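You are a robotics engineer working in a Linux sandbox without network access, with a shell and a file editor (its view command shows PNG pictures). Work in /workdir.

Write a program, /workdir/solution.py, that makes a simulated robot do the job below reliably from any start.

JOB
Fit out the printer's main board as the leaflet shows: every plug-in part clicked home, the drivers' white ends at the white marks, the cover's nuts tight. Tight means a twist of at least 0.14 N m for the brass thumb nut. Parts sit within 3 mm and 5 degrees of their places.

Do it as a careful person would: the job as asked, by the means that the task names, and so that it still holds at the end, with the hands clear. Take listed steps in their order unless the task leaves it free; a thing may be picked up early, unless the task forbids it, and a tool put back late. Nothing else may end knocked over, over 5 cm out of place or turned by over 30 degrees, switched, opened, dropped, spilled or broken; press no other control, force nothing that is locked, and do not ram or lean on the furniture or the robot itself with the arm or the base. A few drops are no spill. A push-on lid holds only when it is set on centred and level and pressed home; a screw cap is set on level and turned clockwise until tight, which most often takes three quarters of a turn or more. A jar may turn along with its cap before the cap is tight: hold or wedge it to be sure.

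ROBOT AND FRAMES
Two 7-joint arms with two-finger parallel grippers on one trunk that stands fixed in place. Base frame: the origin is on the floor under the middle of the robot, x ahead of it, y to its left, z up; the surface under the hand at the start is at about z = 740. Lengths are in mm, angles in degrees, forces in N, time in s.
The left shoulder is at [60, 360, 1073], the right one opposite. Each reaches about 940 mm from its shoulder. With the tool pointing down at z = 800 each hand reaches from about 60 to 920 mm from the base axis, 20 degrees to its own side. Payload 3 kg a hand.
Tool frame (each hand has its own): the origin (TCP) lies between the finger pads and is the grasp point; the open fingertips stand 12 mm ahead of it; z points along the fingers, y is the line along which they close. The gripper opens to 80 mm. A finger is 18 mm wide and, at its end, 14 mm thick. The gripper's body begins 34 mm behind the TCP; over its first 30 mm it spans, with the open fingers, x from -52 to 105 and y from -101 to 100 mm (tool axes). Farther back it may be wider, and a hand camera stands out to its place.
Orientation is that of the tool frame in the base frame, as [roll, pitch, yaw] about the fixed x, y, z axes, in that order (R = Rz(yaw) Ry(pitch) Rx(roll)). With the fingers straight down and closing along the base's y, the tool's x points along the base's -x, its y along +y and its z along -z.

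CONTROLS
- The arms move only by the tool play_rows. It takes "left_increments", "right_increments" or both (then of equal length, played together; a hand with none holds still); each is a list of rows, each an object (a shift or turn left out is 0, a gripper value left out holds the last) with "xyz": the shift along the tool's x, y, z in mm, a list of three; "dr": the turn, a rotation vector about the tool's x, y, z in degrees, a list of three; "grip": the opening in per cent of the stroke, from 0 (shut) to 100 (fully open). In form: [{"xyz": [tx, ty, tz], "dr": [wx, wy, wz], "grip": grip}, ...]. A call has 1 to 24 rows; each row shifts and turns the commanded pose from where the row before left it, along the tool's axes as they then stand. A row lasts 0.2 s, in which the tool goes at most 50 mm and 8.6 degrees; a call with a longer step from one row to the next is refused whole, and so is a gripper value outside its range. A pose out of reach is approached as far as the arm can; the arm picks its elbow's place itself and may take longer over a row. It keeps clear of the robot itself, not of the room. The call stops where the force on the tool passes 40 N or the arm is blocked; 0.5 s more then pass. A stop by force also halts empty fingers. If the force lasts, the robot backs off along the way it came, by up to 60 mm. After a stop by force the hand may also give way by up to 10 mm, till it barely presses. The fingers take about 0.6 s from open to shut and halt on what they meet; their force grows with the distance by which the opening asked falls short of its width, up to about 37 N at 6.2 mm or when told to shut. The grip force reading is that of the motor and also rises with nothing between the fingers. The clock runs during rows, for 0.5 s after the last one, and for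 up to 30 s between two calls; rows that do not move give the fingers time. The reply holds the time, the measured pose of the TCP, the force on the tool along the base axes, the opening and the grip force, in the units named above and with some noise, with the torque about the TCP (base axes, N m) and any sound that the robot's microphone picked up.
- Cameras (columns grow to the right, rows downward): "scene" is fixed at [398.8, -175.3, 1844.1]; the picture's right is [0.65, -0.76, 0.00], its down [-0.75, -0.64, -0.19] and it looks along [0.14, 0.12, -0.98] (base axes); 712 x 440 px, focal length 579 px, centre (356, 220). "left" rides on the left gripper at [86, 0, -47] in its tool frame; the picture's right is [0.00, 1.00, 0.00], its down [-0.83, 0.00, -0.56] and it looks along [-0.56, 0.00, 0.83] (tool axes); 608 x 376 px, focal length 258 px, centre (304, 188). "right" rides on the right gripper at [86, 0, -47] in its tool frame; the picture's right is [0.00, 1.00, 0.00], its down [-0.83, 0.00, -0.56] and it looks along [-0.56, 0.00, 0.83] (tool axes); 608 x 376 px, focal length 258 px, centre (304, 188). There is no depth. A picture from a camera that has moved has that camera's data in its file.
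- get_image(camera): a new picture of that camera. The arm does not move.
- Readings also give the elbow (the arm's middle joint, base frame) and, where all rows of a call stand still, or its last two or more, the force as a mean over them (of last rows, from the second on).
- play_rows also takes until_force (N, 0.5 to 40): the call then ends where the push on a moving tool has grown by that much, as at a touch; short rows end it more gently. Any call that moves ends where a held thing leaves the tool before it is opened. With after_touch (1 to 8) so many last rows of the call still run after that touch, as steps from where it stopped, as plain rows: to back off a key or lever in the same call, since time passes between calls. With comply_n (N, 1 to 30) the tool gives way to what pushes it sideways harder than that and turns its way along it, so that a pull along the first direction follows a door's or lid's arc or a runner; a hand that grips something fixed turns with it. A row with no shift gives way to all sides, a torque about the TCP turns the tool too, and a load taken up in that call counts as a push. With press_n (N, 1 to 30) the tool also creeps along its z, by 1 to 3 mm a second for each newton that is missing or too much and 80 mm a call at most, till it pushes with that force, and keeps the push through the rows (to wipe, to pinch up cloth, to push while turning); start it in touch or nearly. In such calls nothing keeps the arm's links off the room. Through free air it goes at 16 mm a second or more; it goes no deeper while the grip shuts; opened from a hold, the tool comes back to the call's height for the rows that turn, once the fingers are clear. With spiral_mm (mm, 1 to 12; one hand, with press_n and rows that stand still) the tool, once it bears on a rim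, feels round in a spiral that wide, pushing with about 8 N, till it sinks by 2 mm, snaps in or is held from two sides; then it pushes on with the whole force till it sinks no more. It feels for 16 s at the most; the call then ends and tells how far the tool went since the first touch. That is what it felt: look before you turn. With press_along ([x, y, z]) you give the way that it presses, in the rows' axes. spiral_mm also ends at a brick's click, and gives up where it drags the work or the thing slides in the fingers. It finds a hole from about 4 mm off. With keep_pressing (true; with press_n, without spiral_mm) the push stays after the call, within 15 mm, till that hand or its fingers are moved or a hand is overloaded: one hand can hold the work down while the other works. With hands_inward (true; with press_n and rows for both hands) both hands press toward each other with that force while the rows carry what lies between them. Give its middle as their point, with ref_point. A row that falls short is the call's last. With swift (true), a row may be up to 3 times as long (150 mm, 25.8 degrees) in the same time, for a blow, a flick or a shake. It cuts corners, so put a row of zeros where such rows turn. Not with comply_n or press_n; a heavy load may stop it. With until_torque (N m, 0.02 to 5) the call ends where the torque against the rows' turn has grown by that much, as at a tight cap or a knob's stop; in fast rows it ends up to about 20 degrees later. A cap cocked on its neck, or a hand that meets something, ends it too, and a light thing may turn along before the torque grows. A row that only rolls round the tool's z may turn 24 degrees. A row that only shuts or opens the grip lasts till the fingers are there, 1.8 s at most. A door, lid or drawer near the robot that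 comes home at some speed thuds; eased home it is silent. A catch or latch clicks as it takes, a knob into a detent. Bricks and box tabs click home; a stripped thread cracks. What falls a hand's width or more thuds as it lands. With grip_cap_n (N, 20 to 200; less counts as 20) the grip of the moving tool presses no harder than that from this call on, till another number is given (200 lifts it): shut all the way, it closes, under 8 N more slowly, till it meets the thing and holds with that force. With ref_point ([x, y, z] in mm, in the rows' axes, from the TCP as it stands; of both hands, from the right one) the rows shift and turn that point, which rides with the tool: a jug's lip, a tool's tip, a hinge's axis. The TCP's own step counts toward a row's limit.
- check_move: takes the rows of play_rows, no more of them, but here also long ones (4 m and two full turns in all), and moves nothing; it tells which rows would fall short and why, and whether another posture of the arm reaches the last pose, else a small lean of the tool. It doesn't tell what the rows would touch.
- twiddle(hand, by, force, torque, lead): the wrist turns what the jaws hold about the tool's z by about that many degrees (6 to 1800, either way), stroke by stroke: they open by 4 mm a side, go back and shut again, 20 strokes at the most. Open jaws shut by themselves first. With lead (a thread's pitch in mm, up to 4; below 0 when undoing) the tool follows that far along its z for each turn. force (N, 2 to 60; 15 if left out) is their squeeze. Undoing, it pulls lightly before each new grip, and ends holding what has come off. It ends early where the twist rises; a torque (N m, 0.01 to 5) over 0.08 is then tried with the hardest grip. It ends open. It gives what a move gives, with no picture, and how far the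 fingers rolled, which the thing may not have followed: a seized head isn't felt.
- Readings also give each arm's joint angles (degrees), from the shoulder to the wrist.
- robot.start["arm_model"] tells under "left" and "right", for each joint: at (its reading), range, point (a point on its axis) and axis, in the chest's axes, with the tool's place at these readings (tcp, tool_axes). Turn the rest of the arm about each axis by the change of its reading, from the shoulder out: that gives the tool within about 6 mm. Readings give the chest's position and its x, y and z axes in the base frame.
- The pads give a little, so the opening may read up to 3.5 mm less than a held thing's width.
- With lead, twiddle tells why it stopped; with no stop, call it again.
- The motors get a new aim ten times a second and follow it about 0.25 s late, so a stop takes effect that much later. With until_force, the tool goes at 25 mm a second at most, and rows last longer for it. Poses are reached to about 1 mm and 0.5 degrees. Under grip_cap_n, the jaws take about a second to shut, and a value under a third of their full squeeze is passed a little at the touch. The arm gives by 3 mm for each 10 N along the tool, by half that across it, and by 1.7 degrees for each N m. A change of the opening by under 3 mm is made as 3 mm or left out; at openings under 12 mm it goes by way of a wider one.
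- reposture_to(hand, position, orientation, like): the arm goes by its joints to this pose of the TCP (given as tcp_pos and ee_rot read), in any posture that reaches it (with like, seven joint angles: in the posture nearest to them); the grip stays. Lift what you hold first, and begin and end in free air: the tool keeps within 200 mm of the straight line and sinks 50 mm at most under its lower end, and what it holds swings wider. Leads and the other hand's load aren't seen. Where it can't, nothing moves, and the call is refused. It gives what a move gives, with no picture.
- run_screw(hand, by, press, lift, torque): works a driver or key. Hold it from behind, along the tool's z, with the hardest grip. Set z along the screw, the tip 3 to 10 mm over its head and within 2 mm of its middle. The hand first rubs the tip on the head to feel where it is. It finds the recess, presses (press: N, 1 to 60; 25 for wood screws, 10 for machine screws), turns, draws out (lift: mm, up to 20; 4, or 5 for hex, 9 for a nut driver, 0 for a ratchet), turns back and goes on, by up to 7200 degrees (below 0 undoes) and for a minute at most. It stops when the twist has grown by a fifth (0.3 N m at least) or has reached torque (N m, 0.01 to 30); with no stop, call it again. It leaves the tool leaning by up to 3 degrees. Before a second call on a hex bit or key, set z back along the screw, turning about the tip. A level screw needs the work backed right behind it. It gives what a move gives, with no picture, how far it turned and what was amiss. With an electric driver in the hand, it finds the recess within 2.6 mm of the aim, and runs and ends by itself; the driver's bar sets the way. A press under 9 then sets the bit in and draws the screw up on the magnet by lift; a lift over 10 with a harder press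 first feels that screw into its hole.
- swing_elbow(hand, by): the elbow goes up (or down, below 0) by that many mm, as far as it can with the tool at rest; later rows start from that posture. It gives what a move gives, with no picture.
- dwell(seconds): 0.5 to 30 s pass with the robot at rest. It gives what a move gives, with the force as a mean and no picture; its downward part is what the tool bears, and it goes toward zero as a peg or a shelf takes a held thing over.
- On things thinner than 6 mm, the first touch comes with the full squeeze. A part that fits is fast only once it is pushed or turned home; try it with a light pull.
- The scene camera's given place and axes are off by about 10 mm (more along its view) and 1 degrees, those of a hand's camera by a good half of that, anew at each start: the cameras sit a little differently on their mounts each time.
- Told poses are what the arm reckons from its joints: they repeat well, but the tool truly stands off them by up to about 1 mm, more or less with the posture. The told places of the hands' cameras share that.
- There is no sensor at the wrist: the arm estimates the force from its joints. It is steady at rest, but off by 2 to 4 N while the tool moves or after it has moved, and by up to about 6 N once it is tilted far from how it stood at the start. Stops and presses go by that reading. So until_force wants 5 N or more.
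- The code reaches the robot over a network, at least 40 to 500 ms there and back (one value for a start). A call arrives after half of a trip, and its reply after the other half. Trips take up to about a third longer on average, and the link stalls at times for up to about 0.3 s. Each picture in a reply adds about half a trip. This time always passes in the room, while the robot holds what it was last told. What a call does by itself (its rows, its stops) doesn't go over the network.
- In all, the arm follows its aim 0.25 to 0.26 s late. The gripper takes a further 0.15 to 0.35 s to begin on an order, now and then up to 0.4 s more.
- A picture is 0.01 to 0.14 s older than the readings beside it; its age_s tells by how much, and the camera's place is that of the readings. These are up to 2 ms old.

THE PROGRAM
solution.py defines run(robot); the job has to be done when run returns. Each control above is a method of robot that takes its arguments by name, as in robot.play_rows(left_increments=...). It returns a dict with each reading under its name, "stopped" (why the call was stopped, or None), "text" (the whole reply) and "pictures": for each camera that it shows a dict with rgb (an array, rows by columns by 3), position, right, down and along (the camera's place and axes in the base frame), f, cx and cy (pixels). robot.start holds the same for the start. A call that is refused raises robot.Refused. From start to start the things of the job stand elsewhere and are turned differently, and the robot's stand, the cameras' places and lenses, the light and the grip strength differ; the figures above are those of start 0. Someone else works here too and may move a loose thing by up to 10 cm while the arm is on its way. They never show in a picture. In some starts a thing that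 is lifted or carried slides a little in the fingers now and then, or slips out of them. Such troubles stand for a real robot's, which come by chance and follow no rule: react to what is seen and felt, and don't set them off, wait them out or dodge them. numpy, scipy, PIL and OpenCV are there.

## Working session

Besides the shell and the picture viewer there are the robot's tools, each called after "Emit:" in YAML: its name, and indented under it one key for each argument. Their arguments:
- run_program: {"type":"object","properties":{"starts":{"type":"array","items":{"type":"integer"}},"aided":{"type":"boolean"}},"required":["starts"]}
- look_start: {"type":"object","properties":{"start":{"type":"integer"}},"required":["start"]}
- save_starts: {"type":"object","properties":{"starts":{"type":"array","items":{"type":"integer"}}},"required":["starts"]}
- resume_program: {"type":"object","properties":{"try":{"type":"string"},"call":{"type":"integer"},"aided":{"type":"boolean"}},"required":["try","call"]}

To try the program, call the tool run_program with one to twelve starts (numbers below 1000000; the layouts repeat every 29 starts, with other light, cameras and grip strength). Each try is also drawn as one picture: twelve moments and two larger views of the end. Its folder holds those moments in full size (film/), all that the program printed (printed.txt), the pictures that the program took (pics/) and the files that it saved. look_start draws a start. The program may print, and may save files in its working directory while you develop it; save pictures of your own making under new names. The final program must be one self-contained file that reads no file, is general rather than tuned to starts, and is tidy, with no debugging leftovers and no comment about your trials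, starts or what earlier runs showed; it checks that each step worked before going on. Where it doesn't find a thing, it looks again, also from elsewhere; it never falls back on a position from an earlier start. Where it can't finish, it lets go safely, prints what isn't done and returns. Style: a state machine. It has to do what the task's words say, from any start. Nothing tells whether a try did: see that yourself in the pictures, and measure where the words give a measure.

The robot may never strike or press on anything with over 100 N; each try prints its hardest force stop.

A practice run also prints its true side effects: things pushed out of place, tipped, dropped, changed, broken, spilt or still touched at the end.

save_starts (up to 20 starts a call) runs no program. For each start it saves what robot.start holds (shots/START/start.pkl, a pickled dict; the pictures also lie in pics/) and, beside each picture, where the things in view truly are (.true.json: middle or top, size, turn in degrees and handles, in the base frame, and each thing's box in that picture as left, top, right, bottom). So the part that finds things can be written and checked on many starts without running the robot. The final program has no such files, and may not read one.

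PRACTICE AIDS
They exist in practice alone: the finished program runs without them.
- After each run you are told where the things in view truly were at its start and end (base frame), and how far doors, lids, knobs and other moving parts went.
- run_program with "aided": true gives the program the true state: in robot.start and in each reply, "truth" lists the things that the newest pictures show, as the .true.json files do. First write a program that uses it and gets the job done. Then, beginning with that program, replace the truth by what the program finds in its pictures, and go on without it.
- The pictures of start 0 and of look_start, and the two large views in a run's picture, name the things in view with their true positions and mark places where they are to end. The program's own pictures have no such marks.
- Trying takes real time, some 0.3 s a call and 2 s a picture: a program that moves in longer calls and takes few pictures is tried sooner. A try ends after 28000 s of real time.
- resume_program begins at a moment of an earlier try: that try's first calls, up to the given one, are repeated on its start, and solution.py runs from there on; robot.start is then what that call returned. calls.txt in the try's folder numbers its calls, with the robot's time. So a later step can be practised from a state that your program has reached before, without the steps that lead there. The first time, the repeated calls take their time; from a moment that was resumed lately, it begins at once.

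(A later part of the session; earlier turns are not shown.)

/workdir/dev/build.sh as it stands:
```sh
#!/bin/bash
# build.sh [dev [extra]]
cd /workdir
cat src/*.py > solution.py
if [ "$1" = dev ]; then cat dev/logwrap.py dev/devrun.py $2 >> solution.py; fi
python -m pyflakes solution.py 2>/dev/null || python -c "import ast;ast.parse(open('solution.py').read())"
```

```bash
cd /workdir && cat src/b3_scene.py
```

```text
# ---------------------------------------------------------------------------------------------
# Finding things in pictures
# ---------------------------------------------------------------------------------------------

TABLE_ABOUT = 740.0
SEARCH_HEIGHTS, FAN_HEIGHTS = (4, 11, 18, 27, 36, 45, 55, 65, 75, 88), (20, 40, 60, 80)


def from_above(views, corner, size, z, cell, blur):
    """The mean evidence for each colour on a level plane, and the plane's points. Rows run along x."""
    x, y = np.meshgrid(*(corner[k] + np.arange(0, size[k], cell) for k in (0, 1)), indexing="ij")
    points = np.stack([x, y, np.full_like(x, z)], -1)
    total, seen = np.zeros(x.shape + (len(GAIN),), np.float32), np.zeros(x.shape, np.float32)
    for view in views:
        cells = view.cells(points)
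        total += view.evidence[cells]
        seen += view.clear[cells]
    mean = total / (np.maximum(seen, 2)[..., None] * (GAIN - CLAIM))
    return cv2.blur(mean, tuple(int(side / cell) // 2 * 2 + 1 for side in blur[::-1])), points


def highest(values, points):
    return points[np.unravel_index(np.argmax(values), values.shape)]


def seeing(views, point, count):
    """The views that have a point nearest to their middle."""
    return sorted(views, key=lambda view: np.linalg.norm(view.pixels(point) - view.centre))[:count]


def find_board(views):
    """The rough pose of the board, or None."""
    maps = [from_above(views, (300, -500), (700, 1000), TABLE_ABOUT + 8, 4.0, (side, side)) for side in (120, 230)]
    middle = highest((maps[0][0] - maps[1][0])[..., GREEN], maps[0][1]) + UP * (BOARD_HEIGHT - 8)
    views = seeing(views, middle, 2)
    place = shift(*middle)
    for yaws, reach, step in ((range(0, 180, 15), 32, 8), (range(0, 360, 180), 8, 4), (range(-9, 10, 3), 6, 3)):
        _, share, place = best_place(BOARD, [turned(place, yaw) for yaw in yaws], views, level_offsets(reach, step))
    return place if share > 0.4 else None


def pad_sightings(arm, views):
    return [(view, PadLines(view.gap), lambda values: inverse(arm.mount @ nudge(values)), np.ones_like(view.clear))
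            for view in views]


def calibrate_on_pads(arm, views):
    """Corrects the place of an arm's camera by where it sees the open fingers."""
    mean = cv2.GaussianBlur(np.mean([view.rgb.mean(2) for view in views], 0), (0, 0), 1.5)
    contrast = np.sqrt(np.hypot(*np.gradient(mean)))
    told, fits = arm.told_mount, []
    points = apply(inverse(told), PadLines(views[0].gap).edges[0][::5])
    for depths in np.arange(-30, 30, 1.5).reshape(8, -1):
        offsets = np.array([level_offsets(18, 0.9) + UP * depth for depth in depths])
        scores = [View.sample(contrast, views[0].pixels(points - layer[:, None], np.eye(4))).sum(1) for layer in offsets]
        arm.mount = told @ shift(*highest(np.array(scores), offsets))
        values, fit = fit_edges(pad_sightings(arm, views), [2, 2, 2, 0.01, 0.01, 0.3], (5.0, 3.0, 2.0))
        fits.append((fit, arm.mount @ nudge(values)))
    arm.mount = max(fits, key=lambda result: result[0])[1]


def calibrate_on_board(arm, views, board):
    """Corrects the aim of an arm's camera; returns the board's pose as this arm reckons it, and the fit."""
    for steps in ((4, 4, 2, 2), (1, 1, 0.5)):
        board = climb(BOARD, board, views, np.eye(3), steps)
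        board = best_place(BOARD, [turned(board, yaw) for yaw in range(-4, 5)], views, level_offsets(1, 1))[2]

    def board_before(view):
        return lambda values: inverse(view.camera @ nudge(values)) @ board @ shift(*values[6:9]) @ turn(z=values[9])

    sightings = [(view, BOARD, board_before(view), view.clear) for view in views] + pad_sightings(arm, views)
    values, share = fit_edges(sightings, [2, 2, 2, 1, 1, 1, 5, 5, 5, 2], (7.0, 5.0, 4.0, 3.0, 2.0, 2.0))
    arm.mount = arm.mount @ nudge(values)
    return board @ shift(*values[6:9]) @ turn(z=values[9]), share


def fit_place(shape, place, views, spreads, reaches, masks=None):
    """Shifts a shape along, and turns it about, the base's axes till its edges fit. Gives its pose and the fit."""
    middle = apply(place, shape.corners).mean(0)

    def moved_by(values):
        return shift(*middle) @ nudge(values) @ shift(*-middle) @ place

    def before(view):
        to_camera = inverse(view.camera)
        return lambda values: to_camera @ moved_by(values)

    masks = masks or [view.clear for view in views]
    values, share = fit_edges([(view, shape, before(view), mask) for view, mask in zip(views, masks)], spreads, reaches)
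    return moved_by(values), share


def find_leaflet(views, board):
    """The pose of the leaflet, or None. Behind the board, the table ends at the white margin of its foot."""
    votes, points = from_above(views, board[:2, 3] + (80, -350), (260, 700), board[2, 3] - BOARD_HEIGHT, 2.0, (2, 2))
    pale, middle = votes[..., PALE], np.array(votes.shape[1::-1]) / 2
    lines = []
    for yaw in np.arange(-15.0, 15.1, 0.5):
        to_level = cv2.getRotationMatrix2D(tuple(middle), -yaw, 1.0)
        level = cv2.warpAffine(pale, to_level, pale.shape[::-1], borderMode=cv2.BORDER_REPLICATE)
        bands = cv2.blur(level, (211, 5))
        steps = bands[5:] - bands[:-5]
        row, column = np.unravel_index(steps.argmax(), steps.shape)
        foot = cv2.invertAffineTransform(to_level) @ (column, row + 2.5, 1)
        lines.append((steps[row, column], yaw, points[0, 0] + 2.0 * np.r_[foot[::-1], 0]))
    step, yaw, foot = max(lines, key=lambda line: line[0])
    return shift(*foot) @ turn(z=yaw) @ LEAFLET_LEAN if step > 0.5 else None


def find_tray(views, board):
    """The pose of the tray, which lies to the left of the board, or None."""
    level = board[2, 3] - BOARD_HEIGHT
    votes, points = from_above(views, board[:2, 3] + (-200, 100), (400, 400), level + 6, 4.0, (100, 170))
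    place = at_height(shift(*highest(votes[..., PALE], points)), level)
    views = seeing(views, place[:3, 3], 4)
    for yaws, reach, step in ((range(-40, 41, 10), 24, 8), (range(-6, 7, 2), 6, 3)):
        _, share, place = best_place(TRAY, [turned(place, yaw) for yaw in yaws], views, level_offsets(reach, step))
    return fit_place(TRAY, place, views, [4, 4, 0.1, 0.01, 0.01, 3], (5.0, 3.0, 2.0))[0] if share > 0.3 else None


class Part:
    """A loose part where it was last seen."""

    def __init__(self, kind, place, score=0.0, share=1.0, fit=0.0):
        self.kind, self.place, self.score, self.share, self.fit = kind, place, score, share, fit

    @property
    def centre(self):
        return apply(self.place, self.kind.middle)

    @property
    def bottom(self):
        return apply(self.place, self.kind.shape.corners)[:, 2].min()

    @property
    def upright(self):
        return self.place[2, 2] > 0.8

    @property
    def certain(self):
        """Whether colours and edges leave no doubt about its pose."""
        return self.share > 0.75 and self.fit > 0.55

    def lies_like(self, other):
        """Whether another part of the kind has about the same pose."""
        cosines = np.diag(inverse(self.place) @ other.place)[:3]
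        along = abs(cosines[2]) if self.kind is SLEEVE else cosines[2]
        across = {0: 1.0, 180: abs(cosines[0]), 360: cosines[0]}[self.kind.period]
        return min(along, across) > 0.94 and np.linalg.norm(self.centre - other.centre) < 4.0

    def moved(self, change):
        """The part shifted by a pose's position and turned by its rotation about its own middle."""
        return Part(self.kind, shift(*self.centre) @ change @ shift(*-self.centre) @ self.place)

    def levelled(self):
        """The part turned on to its nearest face, and the angle of that turn."""
        if self.kind.period or abs(self.place[2, 2]) > 0.7:
            axis = np.argmax(abs(self.place[2, :3]))
            upward = self.place[:3, axis] * np.sign(self.place[2, axis])
        else:
            upward = unit(UP - self.place[2, 2] * self.place[:3, 2])
        lean = np.degrees(np.arccos(min(upward[2], 1.0)))
        return self.moved(turn(*lean * unit(np.cross(upward, UP)))), lean

    def on_floor(self, floor):
        """The part as it comes to rest at a height."""
        level = self.levelled()[0]
        return level.moved(shift(z=floor - level.bottom))

    def stances(self):
        """The poses that the part cannot be told apart in. Lying, a round part has its y level."""
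        if self.kind.period:
            return [self.place @ turn(z=angle) for angle in range(0, 360, self.kind.period)]
        if abs(self.place[2, 2]) > 0.7:
            return [self.place @ turn(z=angle) for angle in range(0, 360, 15)]
        place = self.place @ turn(z=heading(self.place[2]))
        ends = [place] + [place @ shift(z=self.kind.size[2]) @ turn(x=180)] * (self.kind is SLEEVE)
        return [end @ turn(z=angle) for end in ends for angle in (0, 180)]


def resting(kind, rotation, point):
    """The pose of a part that is turned in a given way and rests on a point."""
    place = rotation @ shift(*-kind.middle)
    return shift(*point) @ shift(z=-apply(place, kind.shape.corners)[:, 2].min()) @ place


def guesses(kinds, views, point, all_rests):
    """Poses of parts resting near a point, the one that suits the colours best first."""
    found = []
    for kind in kinds:
        for rest in kind.rests if all_rests else kind.rests[:2]:
            period = kind.period if rest[2, 2] ** 2 > 0.5 else 180 if kind is SLEEVE else 360
            for first in range(0, max(period, 1), 90):
                places = [resting(kind, turn(z=yaw) @ rest, point) for yaw in range(first, first + 90, 18 if period else 90)]
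                score, share, place = best_place(kind.rough, places, views, level_offsets(8, 2.7))
                found.append((score, kind, period, place))
    parts = []
    for _, kind, period, place in sorted(found, key=lambda item: -item[0])[:8]:
        options = [(climb(kind.rough, shift(z=rise) @ place, views, np.eye(3)[:2], (2.0, 2.0, 1.0)), 1 - 0.03 * rise)
                   for rise in (0, 3, 6)]
        place, trust = max(options, key=lambda option: agreement(kind.rough, option[0], views)[0] * option[1])
        middle = shift(*apply(place, kind.middle))
        places = [middle @ turn(z=yaw) @ inverse(middle) @ place for yaw in (range(-12, 13, 6) if period else (0,))]
        score, share, place = best_place(kind.shape, places, views, level_offsets(1.0, 1.0))
        parts.append(Part(kind, place, score * trust, share))
    return sorted(parts, key=lambda part: -part.score)


def tumbled(kinds, views, point, colour, floor, count):
    """Unlike poses of parts that lie anyhow at a point, the one that suits the colours best first."""
    parts = []
    for kind in kinds:
        unlike = []
        for place in tumble(kind.rough, views, point, colour, floor):
            part = Part(kind, place)
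            if len(unlike) < count and not any(part.lies_like(other) for other in unlike):
                score, most = agreement(kind.shape, place, views)
                unlike.append(Part(kind, place, score[0], score[0] / most[0]))
        parts += unlike
    return sorted(parts, key=lambda part: -part.score)


def settle(part, views, world):
    """Fits a part to the edges of close pictures; one that lies about flat on its floor is laid on it."""
    kind = part.kind
    place, fit = fit_place(kind.shape, part.place, views, [3, 3, 3, 6, 6, 10], (5.0, 4.0, 3.0, 2.0, 2.0))
    level, lean = Part(kind, place).levelled()
    height = world.clearance(level)
    for drop, leeway in ((height, 0.1), (0.0, 1.0)) if lean < 12.0 and abs(height) < 4.0 else ():
        flat, flat_fit = fit_place(kind.shape, shift(z=-drop) @ level.place, views, [2, 2, leeway, 0.001, 0.001, 5],
                                   (3.0, 2.0, 2.0))
        if flat_fit > fit - 0.12:
            place, fit = flat, flat_fit
            break
    score, most = agreement(kind.shape, place, views)
    height, lean = world.clearance(Part(kind, place)), Part(kind, place).levelled()[1]
    doubt = np.interp(height, (-5.0, -1.5, 1.0, 6.0), (0.6, 0.0, 0.0, 0.1)) + 0.05 * (lean > 6.0)
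    return Part(kind, place, score[0] * (0.3 + fit) * (1 - doubt), score[0] / most[0], fit)


def find_small_parts(views, corner, size, world, all_rests):
    """The small parts in a rectangle of the table, roughly placed. The views' evidence is used up."""
    maps = [from_above(views, corner, size, world.table + height, 3.0, (9, 9)) for height in SEARCH_HEIGHTS]
    votes, points = (np.array(values) for values in zip(*maps))
    votes[(points[..., 2] > world.ceiling_at(points)) | ~world.in_work_area(points)] = -1.0
    found = []
    for colour in filter(world.kinds_of, (RED, ORANGE, YELLOW, GREEN, BLUE, VIOLET)):
        layer = cv2.GaussianBlur(votes[..., colour].max(0), (0, 0), 1.0)
        peaks = (layer > (0.0 if colour == VIOLET else 0.12)) & (layer == cv2.dilate(layer, np.ones((7, 7), np.uint8)))
        for row, column in np.argwhere(peaks):
            point = highest(votes[:, row, column, colour], points[:, row, column])
            kinds, near, floor = world.kinds_of(colour), seeing(views, point, 3), world.floor_at(point)
            options = guesses(kinds, near, np.r_[point[:2], floor], all_rests or colour == VIOLET)[:1]
            if options[0].share < 0.6:
                options += tumbled(kinds, near, point, colour, floor, 1)
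            found.append(max(options, key=lambda option: option.score))
    parts = []
    for part in sorted(found, key=lambda part: -part.share):
        if share_of(part.kind.shape, part.place, seeing(views, part.centre, 3)) > 0.3 and world.in_work_area(part.centre):
            parts.append(part)
            for view in views:
                view.cover_up(part)
    return parts


def examine(part, views, world):
    """The exact kind and pose of a roughly known small part."""
    kinds, floor = world.kinds_of(part.kind.colour), world.floor_at(part.centre)

    def best_of(options):
        return [settle(option, views, world) for option in options if option.score >= 0.6 * abs(options[0].score)]

    found = best_of(guesses(kinds, views, np.r_[part.centre[:2], floor], True))
    if not found or not max(found, key=lambda option: option.score).certain:
        found += best_of(tumbled(kinds, views, part.centre, part.kind.colour, floor, 8))
    return max(found, key=lambda option: option.score, default=None)


def find_cover(views, corner, size, world):
    """The cover in a rectangle of the table, or None. Its fan shows the place, its clear plate the turn."""
    maps = [from_above(views, corner, size, world.table + height, 4.0, (side, side))
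            for height in FAN_HEIGHTS for side in (36, 80)]
    votes, points = (np.array(values) for values in zip(*maps))
    votes, points = (votes[::2] - votes[1::2])[..., DARK], points[::2]
    point = highest(votes * (world.in_work_area(points) & (world.over_board(points) | (points[..., 2] < world.table + 50))), points)
    views = seeing(views, point, 3)

    def fitted(place, spreads, angles):
        fits = [fit_place(COVER.shape, place @ turn(z=angle), views, spreads, (8.0, 5.0, 3.0, 2.0, 2.0)) for angle in angles]
        return [Part(COVER, place, share=share_of(COVER.shape, place, views), fit=fit) for place, fit in fits]

    places = [shift(*point[:2], world.table) @ turn(z=yaw) for yaw in range(0, 90, 6)]
    flat = best_place(COVER.rough, places, views, level_offsets(12, 2))[2]
    options = fitted(flat, [3, 3, 0.3, 0.001, 0.001, 5], (-5, 0, 5, 85, 90, 95))
    if max(option.fit for option in options) < 0.6:
        for place in tumble(COVER.rough, views, point, DARK, world.table, 0.75)[:6]:
            place = fit_place(FAN, place, views, [3, 3, 3, 6, 6, 6], (5.0, 4.0, 3.0, 2.0, 2.0))[0]
            options += fitted(place, [2, 2, 2, 3, 3, 3], (0, 90))
    cover = max(options, key=lambda option: option.fit + 0.5 * option.share)
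    return cover if cover.share > 0.3 and cover.fit > 0.2 else None


def gripped(kind, held):
    """A part in the tool's frame, after the pads have squared and centred it."""
    sideways = turn(x=90)
    place = inverse(sideways) @ Part(kind, sideways @ held).levelled()[0].place
    points = apply(place, kind.shape.points)
    between = points[(abs(points[:, 0]) < 9.0) & (points[:, 2] < max(11.0, points[:, 2].min() + 1)), 1]
    return Part(kind, shift(y=-(between.min() + between.max()) / 2) @ place if len(between) else place)


def find_in_hand(load, view):
    """A held part, in the tool's frame, as the hand's camera shows it. It may have slid or swung between the pads."""
    kind, to_camera = load.kind, inverse(view.arm.mount)

    def fitted(slide, swing, spreads):
        def slid(values):
            return shift(*values[:3]) @ shift(z=7) @ turn(y=swing + values[3]) @ shift(z=slide - 7) @ load.place

        values, fit = fit_edges([(view, kind.shape, lambda values: to_camera @ slid(values), view.clear)], spreads)
        return Part(kind, slid(values), share=share_of(kind.shape, view.tool @ slid(values), [view]), fit=fit)

    options = [(fitted(slide, 0, [0.01, 0.3, 1.5, 0.01]), 0.1 * (slide != 0)) for slide in (0, -3, 3, 6, 9)]
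    options += [(fitted(slide, swing, [0.3, 0.3, 2, 4]), 0.25) for slide in (0, 4) for swing in (-25, -10, 10, 25)]
    return max(options, key=lambda option: option[0].fit + option[0].share - option[1])[0]


def find_offered(part, views, giver):
    """A part in the fingers of one hand as the other hand's camera shows it."""
    masks = [view.clear * view.without_fingers(giver.tool, giver.gap) for view in views]
    place, fit = fit_place(part.kind.shape, part.place, views, [1.5, 1.5, 1.5, 4, 1, 1], (6.0, 4.0, 3.0, 2.0, 2.0), masks)
    return Part(part.kind, place, share=share_of(part.kind.shape, place, views), fit=fit)


def find_board_again(world, view, load):
    """The pose of the board as a close picture shows it past a held part."""
    mask = view.clear * ~view.silhouette(load.kind.shape.prisms, view.tool @ load.place, 3)
    return fit_place(world.assembly, world.board, [view], [1, 1, 0.02, 0.001, 0.001, 0.02], (4.0, 3.0, 2.0), [mask])[0]


def find_fitted(kind, place, views):
    """A part at or above its seat, as pictures show it."""
    options = []
    for rise in (0, 4, 7, 10):
        found, fit = fit_place(kind.shape, shift(z=rise) @ place, views, [0.3, 0.3, 0.7, 0.1, 0.1, 0.1], (3.0, 2.0, 2.0))
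        options.append((Part(kind, found, share=share_of(kind.shape, found, views), fit=fit), 0.15 * (rise != 0)))
    return max(options, key=lambda option: option[0].fit + option[0].share - option[1])[0]
```

```bash
cd /workdir && cat src/b1_vision.py
```

```text
# ---------------------------------------------------------------------------------------------
# Shapes: things made of upright prisms, sampled on their faces and along their edges
# ---------------------------------------------------------------------------------------------

RED, ORANGE, YELLOW, GREEN, BLUE, PALE, DARK, DULL, GOLD, VIOLET, ANY, CLEAR = range(12)
Prism = namedtuple("Prism", "outline low high colour")


def box(x, y, z, colour):
    """A box from three ranges; a single number stands for a range of that size about zero."""
    x, y, z = (span if np.ndim(span) else (-span / 2, span / 2) for span in (x, y, z))
    return Prism(np.array([(x[0], y[0]), (x[1], y[0]), (x[1], y[1]), (x[0], y[1])], float), *z, colour)


def cylinder(diameter, z, colour, sides=20):
    angles = np.linspace(0, 2 * np.pi, sides, endpoint=False)
    return Prism(diameter / 2 * np.c_[np.cos(angles), np.sin(angles)], *z, colour)


def moved(prisms, place):
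    """The prisms at a place that leaves them upright."""
    return [Prism(prism.outline @ place[:2, :2].T + place[:2, 3], prism.low + place[2, 3], prism.high + place[2, 3],
                  prism.colour) for prism in prisms]


def spread(start, end, pitch):
    """Points in the middles of equal pieces of a line."""
    count = max(1, int(round(np.linalg.norm(np.subtract(end, start)) / pitch)))
    return np.linspace(start, end, 2 * count + 1)[1::2]


class Shape:
    def __init__(self, prisms, pitch=2.0):
        self.prisms = prisms
        planes, faces, edges, corners = [], [], [], []
        for prism in prisms:
            low, high = (np.c_[prism.outline, np.full(len(prism.outline), z)] for z in (prism.low, prism.high))
            sides = unit(np.cross(np.roll(low, -1, 0) - low, UP))
            if prism.colour != CLEAR:
                caps = [(0, 0, 1, -prism.high), (0, 0, -1, prism.low)]
                planes.append(np.r_[np.c_[sides, -np.sum(sides * low, 1)], caps])
            corners += [low, high]
            reach = prism.outline.min(0), prism.outline.max(0)
            mesh = max(pitch, min(reach[1] - reach[0]) / 16)
            grid = np.array([(x, y, 0) for x in spread(reach[0][0], reach[1][0], mesh)
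                             for y in spread(reach[0][1], reach[1][1], mesh)])
            cell = np.prod(reach[1] - reach[0]) / len(grid)
            grid = grid[(grid @ sides.T < np.sum(sides * low, 1)).all(1)]
            faces += [(grid + UP * prism.high, UP, cell, prism.colour), (grid + UP * prism.low, -UP, cell, prism.colour)]
            for k, side in enumerate(sides):
                way = low[(k + 1) % len(low)] - low[k]
                along, upright = spread(0 * way, way, pitch), spread(low[k], high[k], pitch)
                wall = (along[:, None] + upright).reshape(-1, 3)
                faces.append((wall, side, np.linalg.norm(way) * (prism.high - prism.low) / len(wall), prism.colour))
                edges += [(high[k] + along, unit(way), side, UP), (upright, UP, side, sides[k - 1])]
                if prism.high - prism.low > 1.0:
                    edges.append((low[k] + along, unit(way), side, -UP))
        self.planes = np.concatenate(planes)
        self.first_planes = np.cumsum([0] + [len(group) for group in planes[:-1]])
        self.corners = np.concatenate(corners)
        self.faces, self.edges = self.table(faces), self.table(edges)
        self.points = np.concatenate([self.corners, self.edges[0], self.faces[0]])

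    @staticmethod
    def table(groups):
        counts = [len(group[0]) for group in groups]
        columns = list(zip(*groups))
        return [np.concatenate(columns[0])] + [np.repeat(np.array(column), counts, 0) for column in columns[1:]]

    @cached_property
    def skin(self):
        """The face points of a known colour that no other prism covers, with their normals, areas and colours."""
        points, normals, _, colours = self.faces
        heights = (points + 0.1 * normals) @ self.planes[:, :3].T + self.planes[:, 3]
        bare = (np.maximum.reduceat(heights, self.first_planes, 1) > 0).all(1) & (colours < ANY)
        return [column[bare] for column in self.faces]

    def open_to(self, points, eye):
        """Tells for points of the shape whether none of its prisms lies between them and an eye."""
        start = points @ self.planes[:, :3].T + self.planes[:, 3] + 0.05
        slope = self.planes[:, :3] @ eye + self.planes[:, 3] - start + 1e-9
        crossing = -start / slope
        enter = np.maximum.reduceat(np.where(slope < 0, crossing, 0), self.first_planes, 1)
        leave = np.minimum.reduceat(np.where(slope > 0, crossing, 1), self.first_planes, 1)
        return ~(np.maximum(enter, 0) < leave).any(1)

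    def faces_from(self, eye):
        """The face points that an eye sees, with the solid angle and the colour of each."""
        points, normals, areas, colours = self.faces
        sight = eye - points
        angles = areas * np.sum(normals * sight, 1) / np.linalg.norm(sight, axis=1) ** 3
        seen = np.flatnonzero((angles > 0) & (colours < ANY))
        seen = seen[self.open_to(points[seen] + 0.1 * normals[seen], eye)]
        return points[seen], angles[seen], colours[seen]

    def edges_from(self, eye):
        """The points and directions of the outlines and creases that an eye sees."""
        points, directions, one, other = self.edges
        front = [np.sum(normals * (eye - points), 1) > 0 for normals in (one, other)]
        crease = np.sum(one * other, 1) < 0.5
        seen = np.flatnonzero((front[0] != front[1]) | (front[0] & crease))
        seen = seen[self.open_to(points[seen], eye)]
        return points[seen], directions[seen]


# ---------------------------------------------------------------------------------------------
# Pictures
# ---------------------------------------------------------------------------------------------

TABLE_TINT = np.array([0.80, 0.955, 1.0], np.float32)
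# What a matching pixel of each colour counts, and what it costs to claim any pixel.
GAIN = np.array([200, 200, 200, 200, 200, 130, 100, 100, 130, 145], np.float32)
CLAIM = np.array([100, 100, 100, 100, 100, 50, 40, 40, 40, 20], np.float32)
# Corners of a finger's end and of its slanted root: x, y beyond the pad, z in the tool frame.
FINGER_END = list(itertools.product((-9.5, 9.5), (0.0, 14.5), (-6.0, 11.0)))
FINGER_ROOT = (list(itertools.product((-10.0, 10.0), (7.0, 17.0), (-5.0,)))
               + list(itertools.product((-11.0, 11.0), (14.0, 27.0), (-24.0, -34.0))))


def ramp(values, start, end):
    return np.clip((values - start) / (end - start), 0, 1)


class View:
    """A picture of a hand's camera, with the pose and opening that the hand had."""

    def __init__(self, arm, picture):
        self.arm, self.tool, self.gap = arm, arm.tool, arm.gap
        self.rgb = np.asarray(picture["rgb"], np.float32)
        self.size = np.array(self.rgb.shape[1::-1])
        self.focal, self.centre = picture["f"], np.array([picture["cx"], picture["cy"]]) - 0.5

    @cached_property
    def evidence(self):
        """What each pixel says for each colour: above zero for it, below zero against it."""
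        return ((GAIN * self.colour_shares() - CLAIM) * self.clear[..., None]).astype(np.int8)

    def copy(self):
        """The same view with evidence of its own."""
        twin = copy.copy(self)
        twin.evidence = self.evidence.copy()
        return twin

    @property
    def camera(self):
        return self.tool @ self.arm.mount

    def pixels(self, points, to_camera=None):
        points = apply(inverse(self.camera) if to_camera is None else to_camera, points)
        return self.focal * points[..., :2] / np.maximum(points[..., 2:], 1.0) + self.centre

    def cells(self, points, to_camera=None):
        """The rows and columns of points; those outside the picture fall on its border, which is masked."""
        pixels = np.clip(self.pixels(points, to_camera) + 0.5, 0, self.size - 1).astype(int)
        return pixels[..., 1], pixels[..., 0]

    @staticmethod
    def sample(image, pixels):
        """The image's values at pixel places, zero outside of it."""
        places = np.clip(pixels, -9, 9999).astype(np.float32)
        values = cv2.remap(image, places.reshape(len(places), -1, 2), None, cv2.INTER_LINEAR)
        return values.reshape(pixels.shape[:-1] + image.shape[2:])

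    def outline(self, mask, points, value):
        hull = cv2.convexHull(np.round(np.clip(self.pixels(points), -3000, 3000)).astype(np.int32))
        cv2.fillConvexPoly(mask, hull, value)

    def silhouette(self, prisms, place, rim):
        """A mask of the pixels that prisms cover, widened by a rim."""
        mask = np.zeros(self.rgb.shape[:2], np.uint8)
        for outline, low, high, colour in prisms:
            if colour != CLEAR:
                self.outline(mask, apply(place, [(x, y, z) for x, y in outline for z in (low, high)]), 1)
        return cv2.dilate(mask, np.ones((2 * rim + 1, 2 * rim + 1), np.uint8)) > 0

    def explain(self, prisms, place):
        """Takes the colours of a known thing out of the evidence for others."""
        for colour in {prism.colour for prism in prisms} - {ANY, CLEAR}:
            mask = self.silhouette([prism for prism in prisms if prism.colour == colour], place, 5 if colour == VIOLET else 1)
            layer = self.evidence[..., colour]
            layer[mask] = np.minimum(layer[mask], 0)

    def cover_up(self, part):
        """Takes all that a known loose part shows out of the evidence for others."""
        mask = self.silhouette(part.kind.shape.prisms, part.place, 1)
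        self.evidence[mask] = np.minimum(self.evidence[mask], 0)
        self.explain([prism for prism in part.kind.shape.prisms if prism.colour == VIOLET], part.place)

    def tell_greens_apart(self, board):
        """Keeps of the green on the board only what is yellower than the board itself."""
        layer, mask = self.evidence[..., GREEN], self.silhouette(PLATES, board, 1)
        chroma = np.diff(cv2.GaussianBlur(self.rgb, (0, 0), 1.0)[mask][:, [0, 2, 1]])
        if (layer[mask] > 0).any():
            own = np.median(chroma[layer[mask] > 0], 0)
            yellower = ramp(chroma @ (-own[1], own[0]) / (own @ own), 0.13, 0.33)
            layer[mask] = ((layer[mask] + CLAIM[GREEN]) * yellower - CLAIM[GREEN]) * self.clear[mask]

    def without_fingers(self, tool, gap):
        """One where neither a finger of a hand nor the picture's border is."""
        mask = np.ones(self.rgb.shape[:2], np.float32)
        for sign, corners in itertools.product((-1, 1), (FINGER_END, FINGER_ROOT)):
            self.outline(mask, apply(tool, np.add(corners, (0, gap / 2, 0)) * (1, sign, 1)), 0)
        return cv2.erode(mask, np.ones((5, 5), np.uint8), borderValue=0)

    @cached_property
    def clear(self):
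        return self.without_fingers(self.tool, self.gap)

    def colour_shares(self):
        """How well each pixel fits each colour, after the table's tint has set the white balance."""
        smooth = cv2.GaussianBlur(self.rgb, (0, 0), 0.6)
        some = smooth[::4, ::4].reshape(-1, 3) + 1
        ratios = some[:, :2] / some[:, 2:]
        table = some[(abs(ratios - TABLE_TINT[:2]) < (0.2, 0.12)).all(1) & (ratios[:, 0] < 0.95 * ratios[:, 1])
                     & (some[:, 2] > 50)]
        if len(table) < 0.05 * len(some):
            table = np.median(some[:, 2]) * TABLE_TINT[None]
        tint = np.median(table / table[:, 2:], 0)
        red, green, blue = cv2.split(smooth * (TABLE_TINT / tint / np.percentile(table[:, 2], 65)).astype(np.float32))
        top, low = np.maximum(np.maximum(red, green), blue), np.minimum(green, blue)
        scale = np.maximum(top + 0.1, 0.45)
        warm = ramp((red - low) / scale, 0.14, 0.26) * ramp((red - green) / scale, -0.12, -0.03)
        hue = (green - blue) / np.maximum(red - low, 0.01)
        past_red, past_orange = ramp(hue, 0.1, 0.22), ramp(hue, 0.48, 0.62)
        grey = ramp((np.maximum(green, blue) - red) / scale, 0.13, 0.06) * (1 - warm) * ramp(top, 0.35, 0.5)
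        greenish = ramp((green - np.maximum(red, blue)) / scale, 0.03, 0.13)
        bluish = ramp((blue - np.maximum(1.05 * green, red)) / scale, 0.06, 0.15)
        violet = ramp(np.minimum((red - green) / scale + 0.04, (blue - green) / scale - 0.1), 0.0, 0.08)
        dark = ramp(top, 0.45, 0.28) * (1 - greenish)
        return cv2.merge([warm * (1 - past_red) * ramp(hue, -0.6, -0.3), warm * past_red * (1 - past_orange),
                          warm * past_orange, greenish, bluish, grey, dark, np.minimum(dark + grey * ramp(top, 0.85, 0.65), 1),
                          cv2.dilate(warm * past_orange, np.ones((3, 3))), cv2.dilate(violet, np.ones((5, 5)))])


# ---------------------------------------------------------------------------------------------
# Fitting shapes to pictures
# ---------------------------------------------------------------------------------------------

def agreement(shape, place, views, offsets=np.zeros((1, 3))):
    """For shifted places of a shape: how many pixels speak for it, and how many could."""
    score, most = np.zeros(len(offsets)), np.full(len(offsets), 1e-6)
    for view in views:
        points, angles, colours = shape.faces_from(apply(inverse(place), view.camera[:3, 3]))
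        rows, columns = view.cells(apply(place, points) + offsets[:, None])
        weights = view.clear[rows, columns] * angles * view.focal ** 2
        score += np.sum(weights * view.evidence[rows, columns, colours], 1)
        most += weights @ (GAIN - CLAIM)[colours]
    return score, most


def share_of(shape, place, views):
    """How well the colours suit a shape at a place, one at best."""
    score, most = agreement(shape, place, views)
    return score[0] / most[0]


def level_offsets(reach, step):
    steps = np.arange(-reach, reach + step / 2, step)
    return np.array([(x, y, 0.0) for x in steps for y in steps])


def best_place(shape, places, views, offsets):
    """The best of some places, each tried with all offsets: its score, its share and itself."""
    results = []
    for place in places:
        score, most = agreement(shape, place, views, offsets)
        best = score.argmax()
        results.append((score[best], score[best] / most[best], shift(*offsets[best]) @ place))
    return max(results, key=lambda result: result[0])


def climb(shape, place, views, axes, steps):
    """Shifts a shape along some axes, in ever finer steps, to where it agrees best."""
    pattern = np.array(list(itertools.product((0, -1, 1), repeat=len(axes)))) @ axes
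    for step in steps:
        place = best_place(shape, [place], views, step * pattern)[2]
    return place


def agreements(shape, turns, origins, views):
    """A quick measure of agreement for many poses at once, which leaves out what the shape hides of itself."""
    points, normals, areas, colours = shape.skin
    score = 0.0
    for view in views:
        to_camera = inverse(view.camera)
        axes, origin = (to_camera[:3, :3] @ turns).transpose(0, 2, 1), apply(to_camera, origins)[:, None]
        rows, columns = view.cells(points @ axes + origin, np.eye(4))
        facing = np.maximum(-(axes @ origin.transpose(0, 2, 1))[..., 0] @ normals.T, 0)
        score += (view.evidence[rows, columns, colours] * facing) @ areas / np.linalg.norm(origin[:, 0], axis=1) ** 3
    return score


def tumble(shape, views, point, colour, floor, least_upward=-1.0):
    """Poses of any turn that suit the colours round a point of one colour, by a random search; the best first."""
    random = np.random.default_rng(0)
    points, _, _, colours = shape.skin
    middle = points.mean(0)
    turns = Rotation.from_quat(random.normal(size=(int(5000 / (1 - least_upward)), 4))).as_matrix()
    turns = turns[turns[:, 2, 2] >= least_upward]
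    anchors = (random.choice(points[colours == colour], len(turns)) + points[colours == colour].mean(0)) / 2
    turns, centres = turns[:, None], (point + np.einsum("nij,nj->ni", turns, middle - anchors))[:, None]
    for count, size in ((120, 1.0), (100, 0.8), (70, 0.6), (50, 0.5), (40, 0.35), (30, 0.25), (24, 0.15), (24, 0.0)):
        origins = centres - turns @ middle
        sunk = np.maximum(floor - 1.0 - origins[..., 2] - (turns[..., 2, :] @ shape.corners.T).min(-1), 0)[..., None] * UP
        scores = agreements(shape, turns.reshape(-1, 3, 3), (origins + sunk).reshape(-1, 3), views).reshape(len(turns), -1)
        scores[turns[..., 2, 2] < least_upward] = -np.inf
        best = np.argsort(-scores.max(1))[:count]
        turns, centres = (values[best, scores.argmax(1)[best], None] for values in (turns, centres + sunk))
        steps = size * random.normal(size=(count, 1500 // count, 6)) * (np.arange(1500 // count) > 0)[:, None]
        spins = Rotation.from_rotvec(16.0 * steps[..., 3:].reshape(-1, 3), degrees=True).as_matrix()
        turns, centres = spins.reshape(count, -1, 3, 3) @ turns, centres + 3.0 * steps[..., :3]
    return [pose(rotation, centre - rotation @ middle) for rotation, centre in zip(turns[:, 0], centres[:, 0])]


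def turned(place, angle):
    """A place turned about the upright through its origin."""
    return pose(turn(z=angle)[:3, :3] @ place[:3, :3], place[:3, 3])


def find_edges(view, shape, to_camera, reach, clear):
    """Matches a shape's edges to the picture: points, normals, the lines found and their weights."""
    points, directions = shape.edges_from(inverse(to_camera)[:3, 3])
    pixels = view.pixels(points, to_camera)
    along = unit(view.pixels(points + 0.1 * directions, to_camera) - pixels)
    normals = along[:, ::-1] * (1, -1)
    steps = np.arange(-reach - 1.0, reach + 1.1, 0.5)
    probes = pixels[:, None] + normals[:, None] * steps[:, None]
    usable = (view.sample(clear, probes) > 0.99).all(1) if len(points) else np.zeros(0, bool)
    points, pixels, along, normals, probes = (item[usable] for item in (points, pixels, along, normals, probes))
    if not len(points):
        return points, normals, np.zeros(0), np.zeros(0)
    profiles = sum(view.sample(view.rgb, probes + side * along[:, None]) for side in (-1, 0, 1)) / 3
    slopes = np.linalg.norm(profiles[:, 2:] - profiles[:, :-2], axis=2)
    slopes = (slopes[:, :-2] + 2 * slopes[:, 1:-1] + slopes[:, 2:]) / 4
    steps = steps[2:-2]
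    peaks = (slopes[:, 1:-1] >= slopes[:, :-2]) & (slopes[:, 1:-1] > slopes[:, 2:])
    merit = peaks * np.sqrt(slopes[:, 1:-1]) * np.exp(-0.5 * (steps[1:-1] / (0.6 * reach)) ** 2)
    index, best = np.arange(len(points)), merit.argmax(1) + 1
    before, peak, after = (slopes[index, best + k] for k in (-1, 0, 1))
    found = steps[best] + np.clip(0.25 * (before - after) / np.minimum(before - 2 * peak + after, -1e-6), -0.5, 0.5)
    return points, normals, np.sum(pixels * normals, 1) + found, ramp(peak, 5.0, 25.0) * (merit.max(1) > 0)


def fit_edges(sightings, spreads, reaches=(4.0, 3.0, 2.0, 2.0), start=None):
    """Finds the values that lay shapes' edges on those of pictures.

    A sighting is a view, a shape, a function from the values to the shape's pose before the camera,
    and the mask of usable pixels. The spreads tell how far from zero each value may be expected.
    Returns the values and the share of the edges that were met.
    """
    spreads = np.asarray(spreads, float)
    values = np.zeros(len(spreads)) if start is None else np.array(start, float)
    for reach in reaches:
        matches = [find_edges(view, shape, where(values), reach, clear) for view, shape, where, clear in sightings]
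        strength = np.concatenate([match[3] for match in matches])

        def misses(trial):
            return np.concatenate([np.sum(view.pixels(points, where(trial)) * normals, 1) - lines
                                   for (view, _, where, _), (points, normals, lines, _) in zip(sightings, matches)])

        miss = misses(values)
        slopes = np.stack([(misses(values + step) - miss) / 0.01 for step in 0.01 * np.eye(len(values))], 1)
        change = np.zeros(len(values))
        for width in (reach, 0.5 * reach, 0.25 * reach, 0.25 * reach):
            weighted = slopes.T * strength / (1 + ((miss + slopes @ change) / width) ** 2) ** 2
            change = -np.linalg.solve(weighted @ slopes + np.diag(spreads ** -2), weighted @ miss + values / spreads ** 2)
        values = values + change
        miss = miss + slopes @ change
    return values, float(np.sum(strength * (abs(miss) < 0.8)) / max(len(miss), 1))
```

```bash
cd /workdir && ls runs | tail -20; ls runs/029*; cat dev/mkresume.py; cat dev/calls.py; cat dev/devrun.py; cat dev/drops.py
```

```text
023_start6
023_start7
023_start8
023_start9
024_start14
024_start15
024_start16
024_start17
024_start18
024_start19
025_start5
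026_start14
026_start15
026_start16
026_start17
026_start18
026_start19
027_start17
028_start17
029_start17
calls.txt
film
film.png
log.pkl
pics
printed.txt
solution.py
trace.txt
"""mkresume.py RUN_startN CALL [until=kind] [drops="{...}"] [seed=N]: builds a solution.py that goes on from a CHOOSE of that try"""
import sys,pickle,base64,subprocess; sys.path.insert(0,'/workdir/dev')
opt=dict(a.split('=',1) for a in sys.argv[3:]); log=[]
with open(f'/workdir/runs/{sys.argv[1]}/log.pkl','rb') as f:
    while True:
        try: log.append(pickle.load(f))
        except Exception: break
first=log[0]['reply']; first={k:v for k,v in first.items() if k!='truth'}; first['pictures']={k:{a:b for a,b in p.items() if a!='rgb'} for k,p in first['pictures'].items()}
last=first
for e in log[1:]:
    if e.get('state')=='choose' and e['n']==int(sys.argv[2]): r=dict(e,reply={k:v for k,v in last.items() if k!='truth'},prisms=None); break
    if e['call'] not in('note','get_image'): last=e['reply']
subprocess.run(['/workdir/dev/build.sh','dev','dev/resume.py'])
with open('/workdir/solution.py','a') as f:
    f.write('\n_STATE = %r\n_UNTIL = %r\n'%(base64.b64encode(pickle.dumps((first,r))),opt.get('until')))
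    if 'drops' in opt: f.write(open('/workdir/dev/drops.py').read()+'\n_DROP = %s\n_SEED = %s\n_MOST = 99\n_TOTAL = %s\n'%(opt['drops'],opt.get('seed',0),opt.get('total',99)))
import sys; sys.path.insert(0,'/workdir/dev')
import pickle,numpy as np
from scipy.spatial.transform import Rotation as R
np.set_printoptions(suppress=True,linewidth=200,precision=1)
f=open(f'/workdir/runs/{sys.argv[1]}/log.pkl','rb'); a,b=int(sys.argv[2]),int(sys.argv[3])
while True:
    try: e=pickle.load(f)
    except Exception: break
    if e['call']=='note' and a<=e['n']<=b: print('--',e['state'])
    if e['call'] in('start','note') or not a<=e['n']<=b: continue
    k=e['args']; r=e['reply']
    if e['call']=='get_image': print(e['n'],'pic',k['camera']); continue
    s=k.get('hand') or ('left' if 'left_increments' in k else 'right'); rows=k.get(s+'_increments',[])
    tot=np.sum([x.get('xyz',[0,0,0]) for x in rows],0) if rows else ''
    text=[l for l in r['text'].split('\n') if not l.startswith(('left_','right_','chest','t:')) and 'joints allow' not in l and 'stops so far' not in l]
    print(e['n'],s[0],len(rows),tot,[round(x['grip']*.8) for x in rows if 'grip' in x] or '',{x:y for x,y in k.items() if 'incr' not in x and x not in('hand','press_along')} or '','t',r['t'],r[s+'_tcp_pos'],r[s+'_ee_rot'],'F',r[s+'_wrist_force'],'g',r[s+'_finger_gap'],r[s+'_joint angles'] if len(sys.argv)>4 else '',' | '.join(text)[:200])


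# ======== development only: trace of the states ========
np.set_printoptions(suppress=True, linewidth=200, precision=1)
def _pp(place):
    return '%s y%.0f t%.0f' % (place[:3, 3].round(1), heading(place[:3, 0]) if abs(place[2, 2]) > .7 else heading(place[:3, 2]), np.degrees(np.arccos(np.clip(place[2, 2], -1, 1))))
def _held(p):
    return '%s p%.1f' % (p.place[:3, 3].round(1), np.degrees(np.arctan2(p.place[0, 2], -p.place[2, 2])))
def _trace(robot):
    out = open('trace.txt', 'w')
    def say(*a): print(*a, file=out, flush=True)
    def wrap_state(name):
        f = getattr(Job, name)
        def g(self):
            robot.tag = name; n0 = robot.n; c0 = _time.process_time(); before = self.load
            robot.note(state=name, n=n0, arm=self.arm.side, mounts=[a.mount for a in self.arms], boards=[a.board for a in self.arms],
                       board=self.world and self.world.board, load=self.load and (self.load.kind.name, self.load.place),
                       part=self.part and (self.part.kind.name, self.part.place), place=self.place,
                       parts=self.world and [(p.kind.name, p.place) for p in self.world.parts],
                       prisms=self.world and [tuple(p) for p in self.world.assembly.prisms] if name in ('aim', 'check', 'look', 'survey', 'choose') else None,
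                       furniture=self.world and (self.world.leaflet, self.world.tray), steps=self.world and [[s.place for s in st] for st in self.world.steps])
            r = f(self); x = ''
            if name in ('calibrate', 'survey') and self.world: x = '%d parts %s' % (len(self.world.parts), [_pp(a.board) for a in self.arms])
            if name == 'choose' and self.plan and self.seats: x = '%s %s %s o%.0f p%.0f' % (self.plan.part.kind.name, self.plan.part.centre.round(), self.plan.way.name, self.plan.grasp.opening - self.plan.grasp.width, pitch_of(self.plan.grasp.tool))
            if name in ('look', 'check') and self.part: x = '%s %s s%.2f f%.2f' % (self.part.kind.name, _pp(self.part.place), self.part.share, self.part.fit)
            if name in ('pick', 'hand_over', 'aim') and self.load: x = 'gap %.1f held %s s%.2f f%.2f' % (self.arm.gap, _held(self.load), self.load.share, self.load.fit)
            if name == 'aim' and self.load: x += ' seat %s board %s' % (self.place[:2, 3], (self.world.board - self.arm.board)[:3, 3].round(2))
            if name == 'screw': x = 'tight %s' % self.tight
            if name == 'insert' and self.load: x = 'off %s' % ((inverse(self.world.board) @ self.arm.tool @ self.load.place - self.place)[:3, 3].round(1))
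            say('%4d t%4.0f c%4.1f %s%4.0f %s>%s %s' % (n0, self.arm.reply['t'], _time.process_time() - c0, self.arm.side[0], self.arm.joints[2], name, r.name, x))
            return r
        setattr(Job, name, g)
    for s in State:
        if s.name != 'END': wrap_state(s.name.lower())
    def wrap_fn(name, show):
        f = globals()[name]
        def g(*a, **k):
            r = f(*a, **k); say('        ', name, show(r, *a)); return r
        globals()[name] = g
    wrap_fn('find_offered', lambda r, p, *a: 'd %s rot %s s%.2f f%.2f' % ((r.centre - p.centre).round(1), rotation_vector(r.place @ inverse(p.place)).round(1), r.share, r.fit))
    wrap_fn('find_fitted', lambda r, k, p, *a: 'd %s s%.2f f%.2f' % ((r.place - p)[:3, 3].round(1), r.share, r.fit))
    wrap_fn('calibrate_on_board', lambda r, a, v, *b: '%d views fit %.2f' % (len(v), r[1]))
    def odd(name, k, r):
        text = [l for l in r['text'].split('\n') if not l.startswith(('left_', 'right_', 'chest', 't:')) and 'joints allow' not in l and 'so far' not in l and 'truth' not in l]
        if text and name not in ('get_image', 'swing_elbow'):
            side = k.get('hand') or ('left' if 'left_increments' in k else 'right')
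            say('        ', robot.n, name, {a: b for a, b in k.items() if a in ('by', 'torque', 'press_n', 'spiral_mm')}, r[side + '_tcp_pos'], ' | '.join(text)[:260])
    robot.hook = odd
def run(robot):
    t0 = _time.time()
    robot = _Spy(robot); _trace(robot)
    job = Job(robot); job.run()
    print('real %.0f cpu %.0f calls %d' % (_time.time() - t0, _time.process_time(), robot.n))


# ======== development only: lets go of parts on the way, to practise the recovery ========
_DROP = {'driver': .25, 'relay': .5, 'blue fuse': .5, 'red fuse': .5, 'terminal block': .4, 'sleeve': .3, 'cover': .6, 'nut': .3}
_SEED, _MOST, _TOTAL = 0, 2, 99
_run0 = run
def run(robot):
    rng = np.random.default_rng(_SEED + int(abs(robot.start['left_tcp_pos'][0]) * 1000 + abs(robot.start['right_tcp_pos'][1]) * 77))
    S = {'armed': False, 'count': {}, 'job': None}
    aim0, play0 = Job.aim, Arm.play
    def aim(self):
        k = self.load.kind.name; key = (k, len(self.seats)); S['job'] = self; S['key'] = key
        S['armed'] = rng.random() < _DROP.get(k, 0) and S['count'].get(key, 0) < _MOST and sum(S['count'].values()) < _TOTAL
        r = aim0(self); S['armed'] = False
        return r
    def play(self, rows, **options):
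        if not (S['armed'] and len(rows) >= 4 and not options): return play0(self, rows, **options)
        S['armed'] = False; S['count'][S['key']] = S['count'].get(S['key'], 0) + 1; S['job'].tries = 0; S['job'].looks = []
        n = len(rows); k = int(rng.integers(max(0, n - 7), n)) if rng.random() < .7 else int(rng.integers(0, n))
        rows = [dict(r) for r in rows[:k + 2]]; rows[k].update(grip_row(self.gap + 8))
        play0(self, rows); play0(self, [{}]); play0(self, [grip_row(0)])
        if self.gap < 2.5: self.reply = dict(self.reply, text=self.reply['text'] + '\nthe held thing left the tool', stopped='lost')
        self.aim = self.tool
        return False
    Job.aim, Arm.play = aim, play
    _run0(robot)
```

```bash
cd /workdir && cat runs/029*/trace.txt | cut -c1-200 | tail -60
```

```text
   0 t1555 c 1.4 r  -0 choose>LOOK sleeve [678. -92. 762.] ASIDE o8 p-0
   3 t1561 c 0.9 r  11 look>CHOOSE sleeve [ 661.9 -107.7  762.5] y46 t90 s0.89 f0.79
   7 t1561 c 2.1 r  11 choose>PICK sleeve [676. -94. 762.] ASIDE o5 p-0
         16 play_rows {} [676.0, -93.6, 815.1] stopped in row 3 (right hand): the held thing left the tool; the commanded pose is now the measured one
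   7 t1582 c 0.2 r   5 pick>SEARCH gap 11.8 held [19.7  0.   7.2] p-90.0 s1.00 f0.00
  16 t1582 c 0.0 r   5 search>LOOK 
  16 t1588 c 0.5 r  -1 look>CHOOSE sleeve [ 661.5 -108.   764. ] y46 t90 s0.95 f0.77
  20 t1588 c 1.8 r  -1 choose>PICK sleeve [675. -94. 764.] ASIDE o5 p-0
  20 t1609 c 0.1 r   5 pick>SET_DOWN gap 11.3 held [20.3  0.   7.2] p-90.0 s1.00 f0.00
         30 play_rows {} [480.1, -19.5, 759.2] stopped in row 3 (right hand): the force on the tool changed by as much as was asked; the commanded pose now lies on the row's line, as far along as the 
  28 t1618 c 0.1 r   7 set_down>CHOOSE 
  32 t1618 c 0.0 r   7 choose>PRESS_HOME sleeve [675. -94. 764.] ASIDE o5 p-0
  32 t1618 c 0.0 r   7 press_home>CHOOSE 
  32 t1618 c 0.0 r   7 choose>PRESS_HOME sleeve [675. -94. 764.] ASIDE o5 p-0
  32 t1618 c 0.0 r   7 press_home>CHOOSE 
  32 t1618 c 0.0 r   7 choose>PRESS_HOME sleeve [675. -94. 764.] ASIDE o5 p-0
  32 t1618 c 0.0 r   7 press_home>CHOOSE 
  32 t1618 c 0.0 r   7 choose>PRESS_HOME sleeve [675. -94. 764.] ASIDE o5 p-0
  32 t1618 c 0.0 r   7 press_home>CHOOSE 
  32 t1618 c 0.0 r   7 choose>PRESS_HOME sleeve [675. -94. 764.] ASIDE o5 p-0
         37 play_rows {} [700.2, -97.8, 793.9] stopped in row 3 (left hand): the force on the tool changed by as much as was asked; the commanded pose now lies on the row's line, as far along as the t
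  32 t1636 c 0.2 l  18 press_home>CHOOSE 
  39 t1636 c 0.0 l  18 choose>PRESS_HOME sleeve [675. -94. 764.] ASIDE o5 p-0
  39 t1636 c 0.0 l  18 press_home>CHOOSE 
  39 t1636 c 0.1 l  18 choose>LOOK sleeve [480. -20. 745.] TO_OTHER_HAND o12 p-0
  39 t1643 c 0.3 l  15 look>CHOOSE sleeve [460.  -17.  745.3] y1 t90 s1.00 f0.99
  43 t1643 c 0.0 l  15 choose>PICK sleeve [480. -17. 745.] TO_OTHER_HAND o12 p-0
  43 t1659 c 0.1 l   6 pick>HAND_OVER gap 11.5 held [13.8  0.   7.7] p-89.7 s1.00 f0.00
         find_offered d [-0.4 -0.7  0.2] rot [-0.2  0.1  0.1] s0.89 f1.00
         find_offered d [-0.   0.  -0.2] rot [ 0. -0. -0.] s0.91 f0.90
  51 t1693 c 0.2 r  12 hand_over>AIM gap 11.8 held [-0.3 -0.  37.3] p-0.1 s1.00 f0.00
         71 play_rows {} [729.5, -144.5, 793.6] stopped in row 3 (right hand): the force on the tool changed by as much as was asked; the commanded pose now lies on the row's line, as far along as the
  65 t1707 c 0.3 r -40 aim>INSERT gap 11.8 held [-0.3  0.1 37.5] p-0.1 s0.87 f0.90 seat [ 50. -75.] board [ 0.3 -0.1  0. ]
  71 t1707 c 0.0 r -40 insert>CHECK off [-0.4  0.2  0.7]
         find_fitted d [-0.1  0.1  0.4] s0.88 f0.86
  71 t1711 c 0.1 r -42 check>CHOOSE 
  74 t1711 c 0.3 r -42 choose>LOOK cover [ 762. -325.  753.] TO_SEAT o12 p-0
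  74 t1719 c 0.6 r -40 look>CHOOSE cover [ 763.2 -325.2  739.3] y13 t0 s0.82 f0.81
  78 t1719 c 0.3 r -40 choose>PICK cover [ 763. -325.  753.] TO_SEAT o12 p-0
  78 t1735 c 0.2 r -32 pick>AIM gap 39.9 held [ 0.3 -0.  20.4] p0.1 s1.00 f0.00
         91 play_rows {} [680.3, -68.8, 815.9] stopped in row 2 (right hand): the force on the tool changed by as much as was asked; the commanded pose now lies on the row's line, as far along as the 
  86 t1745 c 0.3 r -19 aim>INSERT gap 39.9 held [ 0.3 -0.1 20.1] p0.1 s0.99 f0.81 seat [0. 0.] board [0.2 0.2 0. ]
  91 t1745 c 0.0 r -19 insert>CHECK off [0.1 0.5 0.5]
         find_fitted d [0.  0.3 0.4] s0.92 f0.96
  91 t1748 c 0.1 r -20 check>CHOOSE 
```

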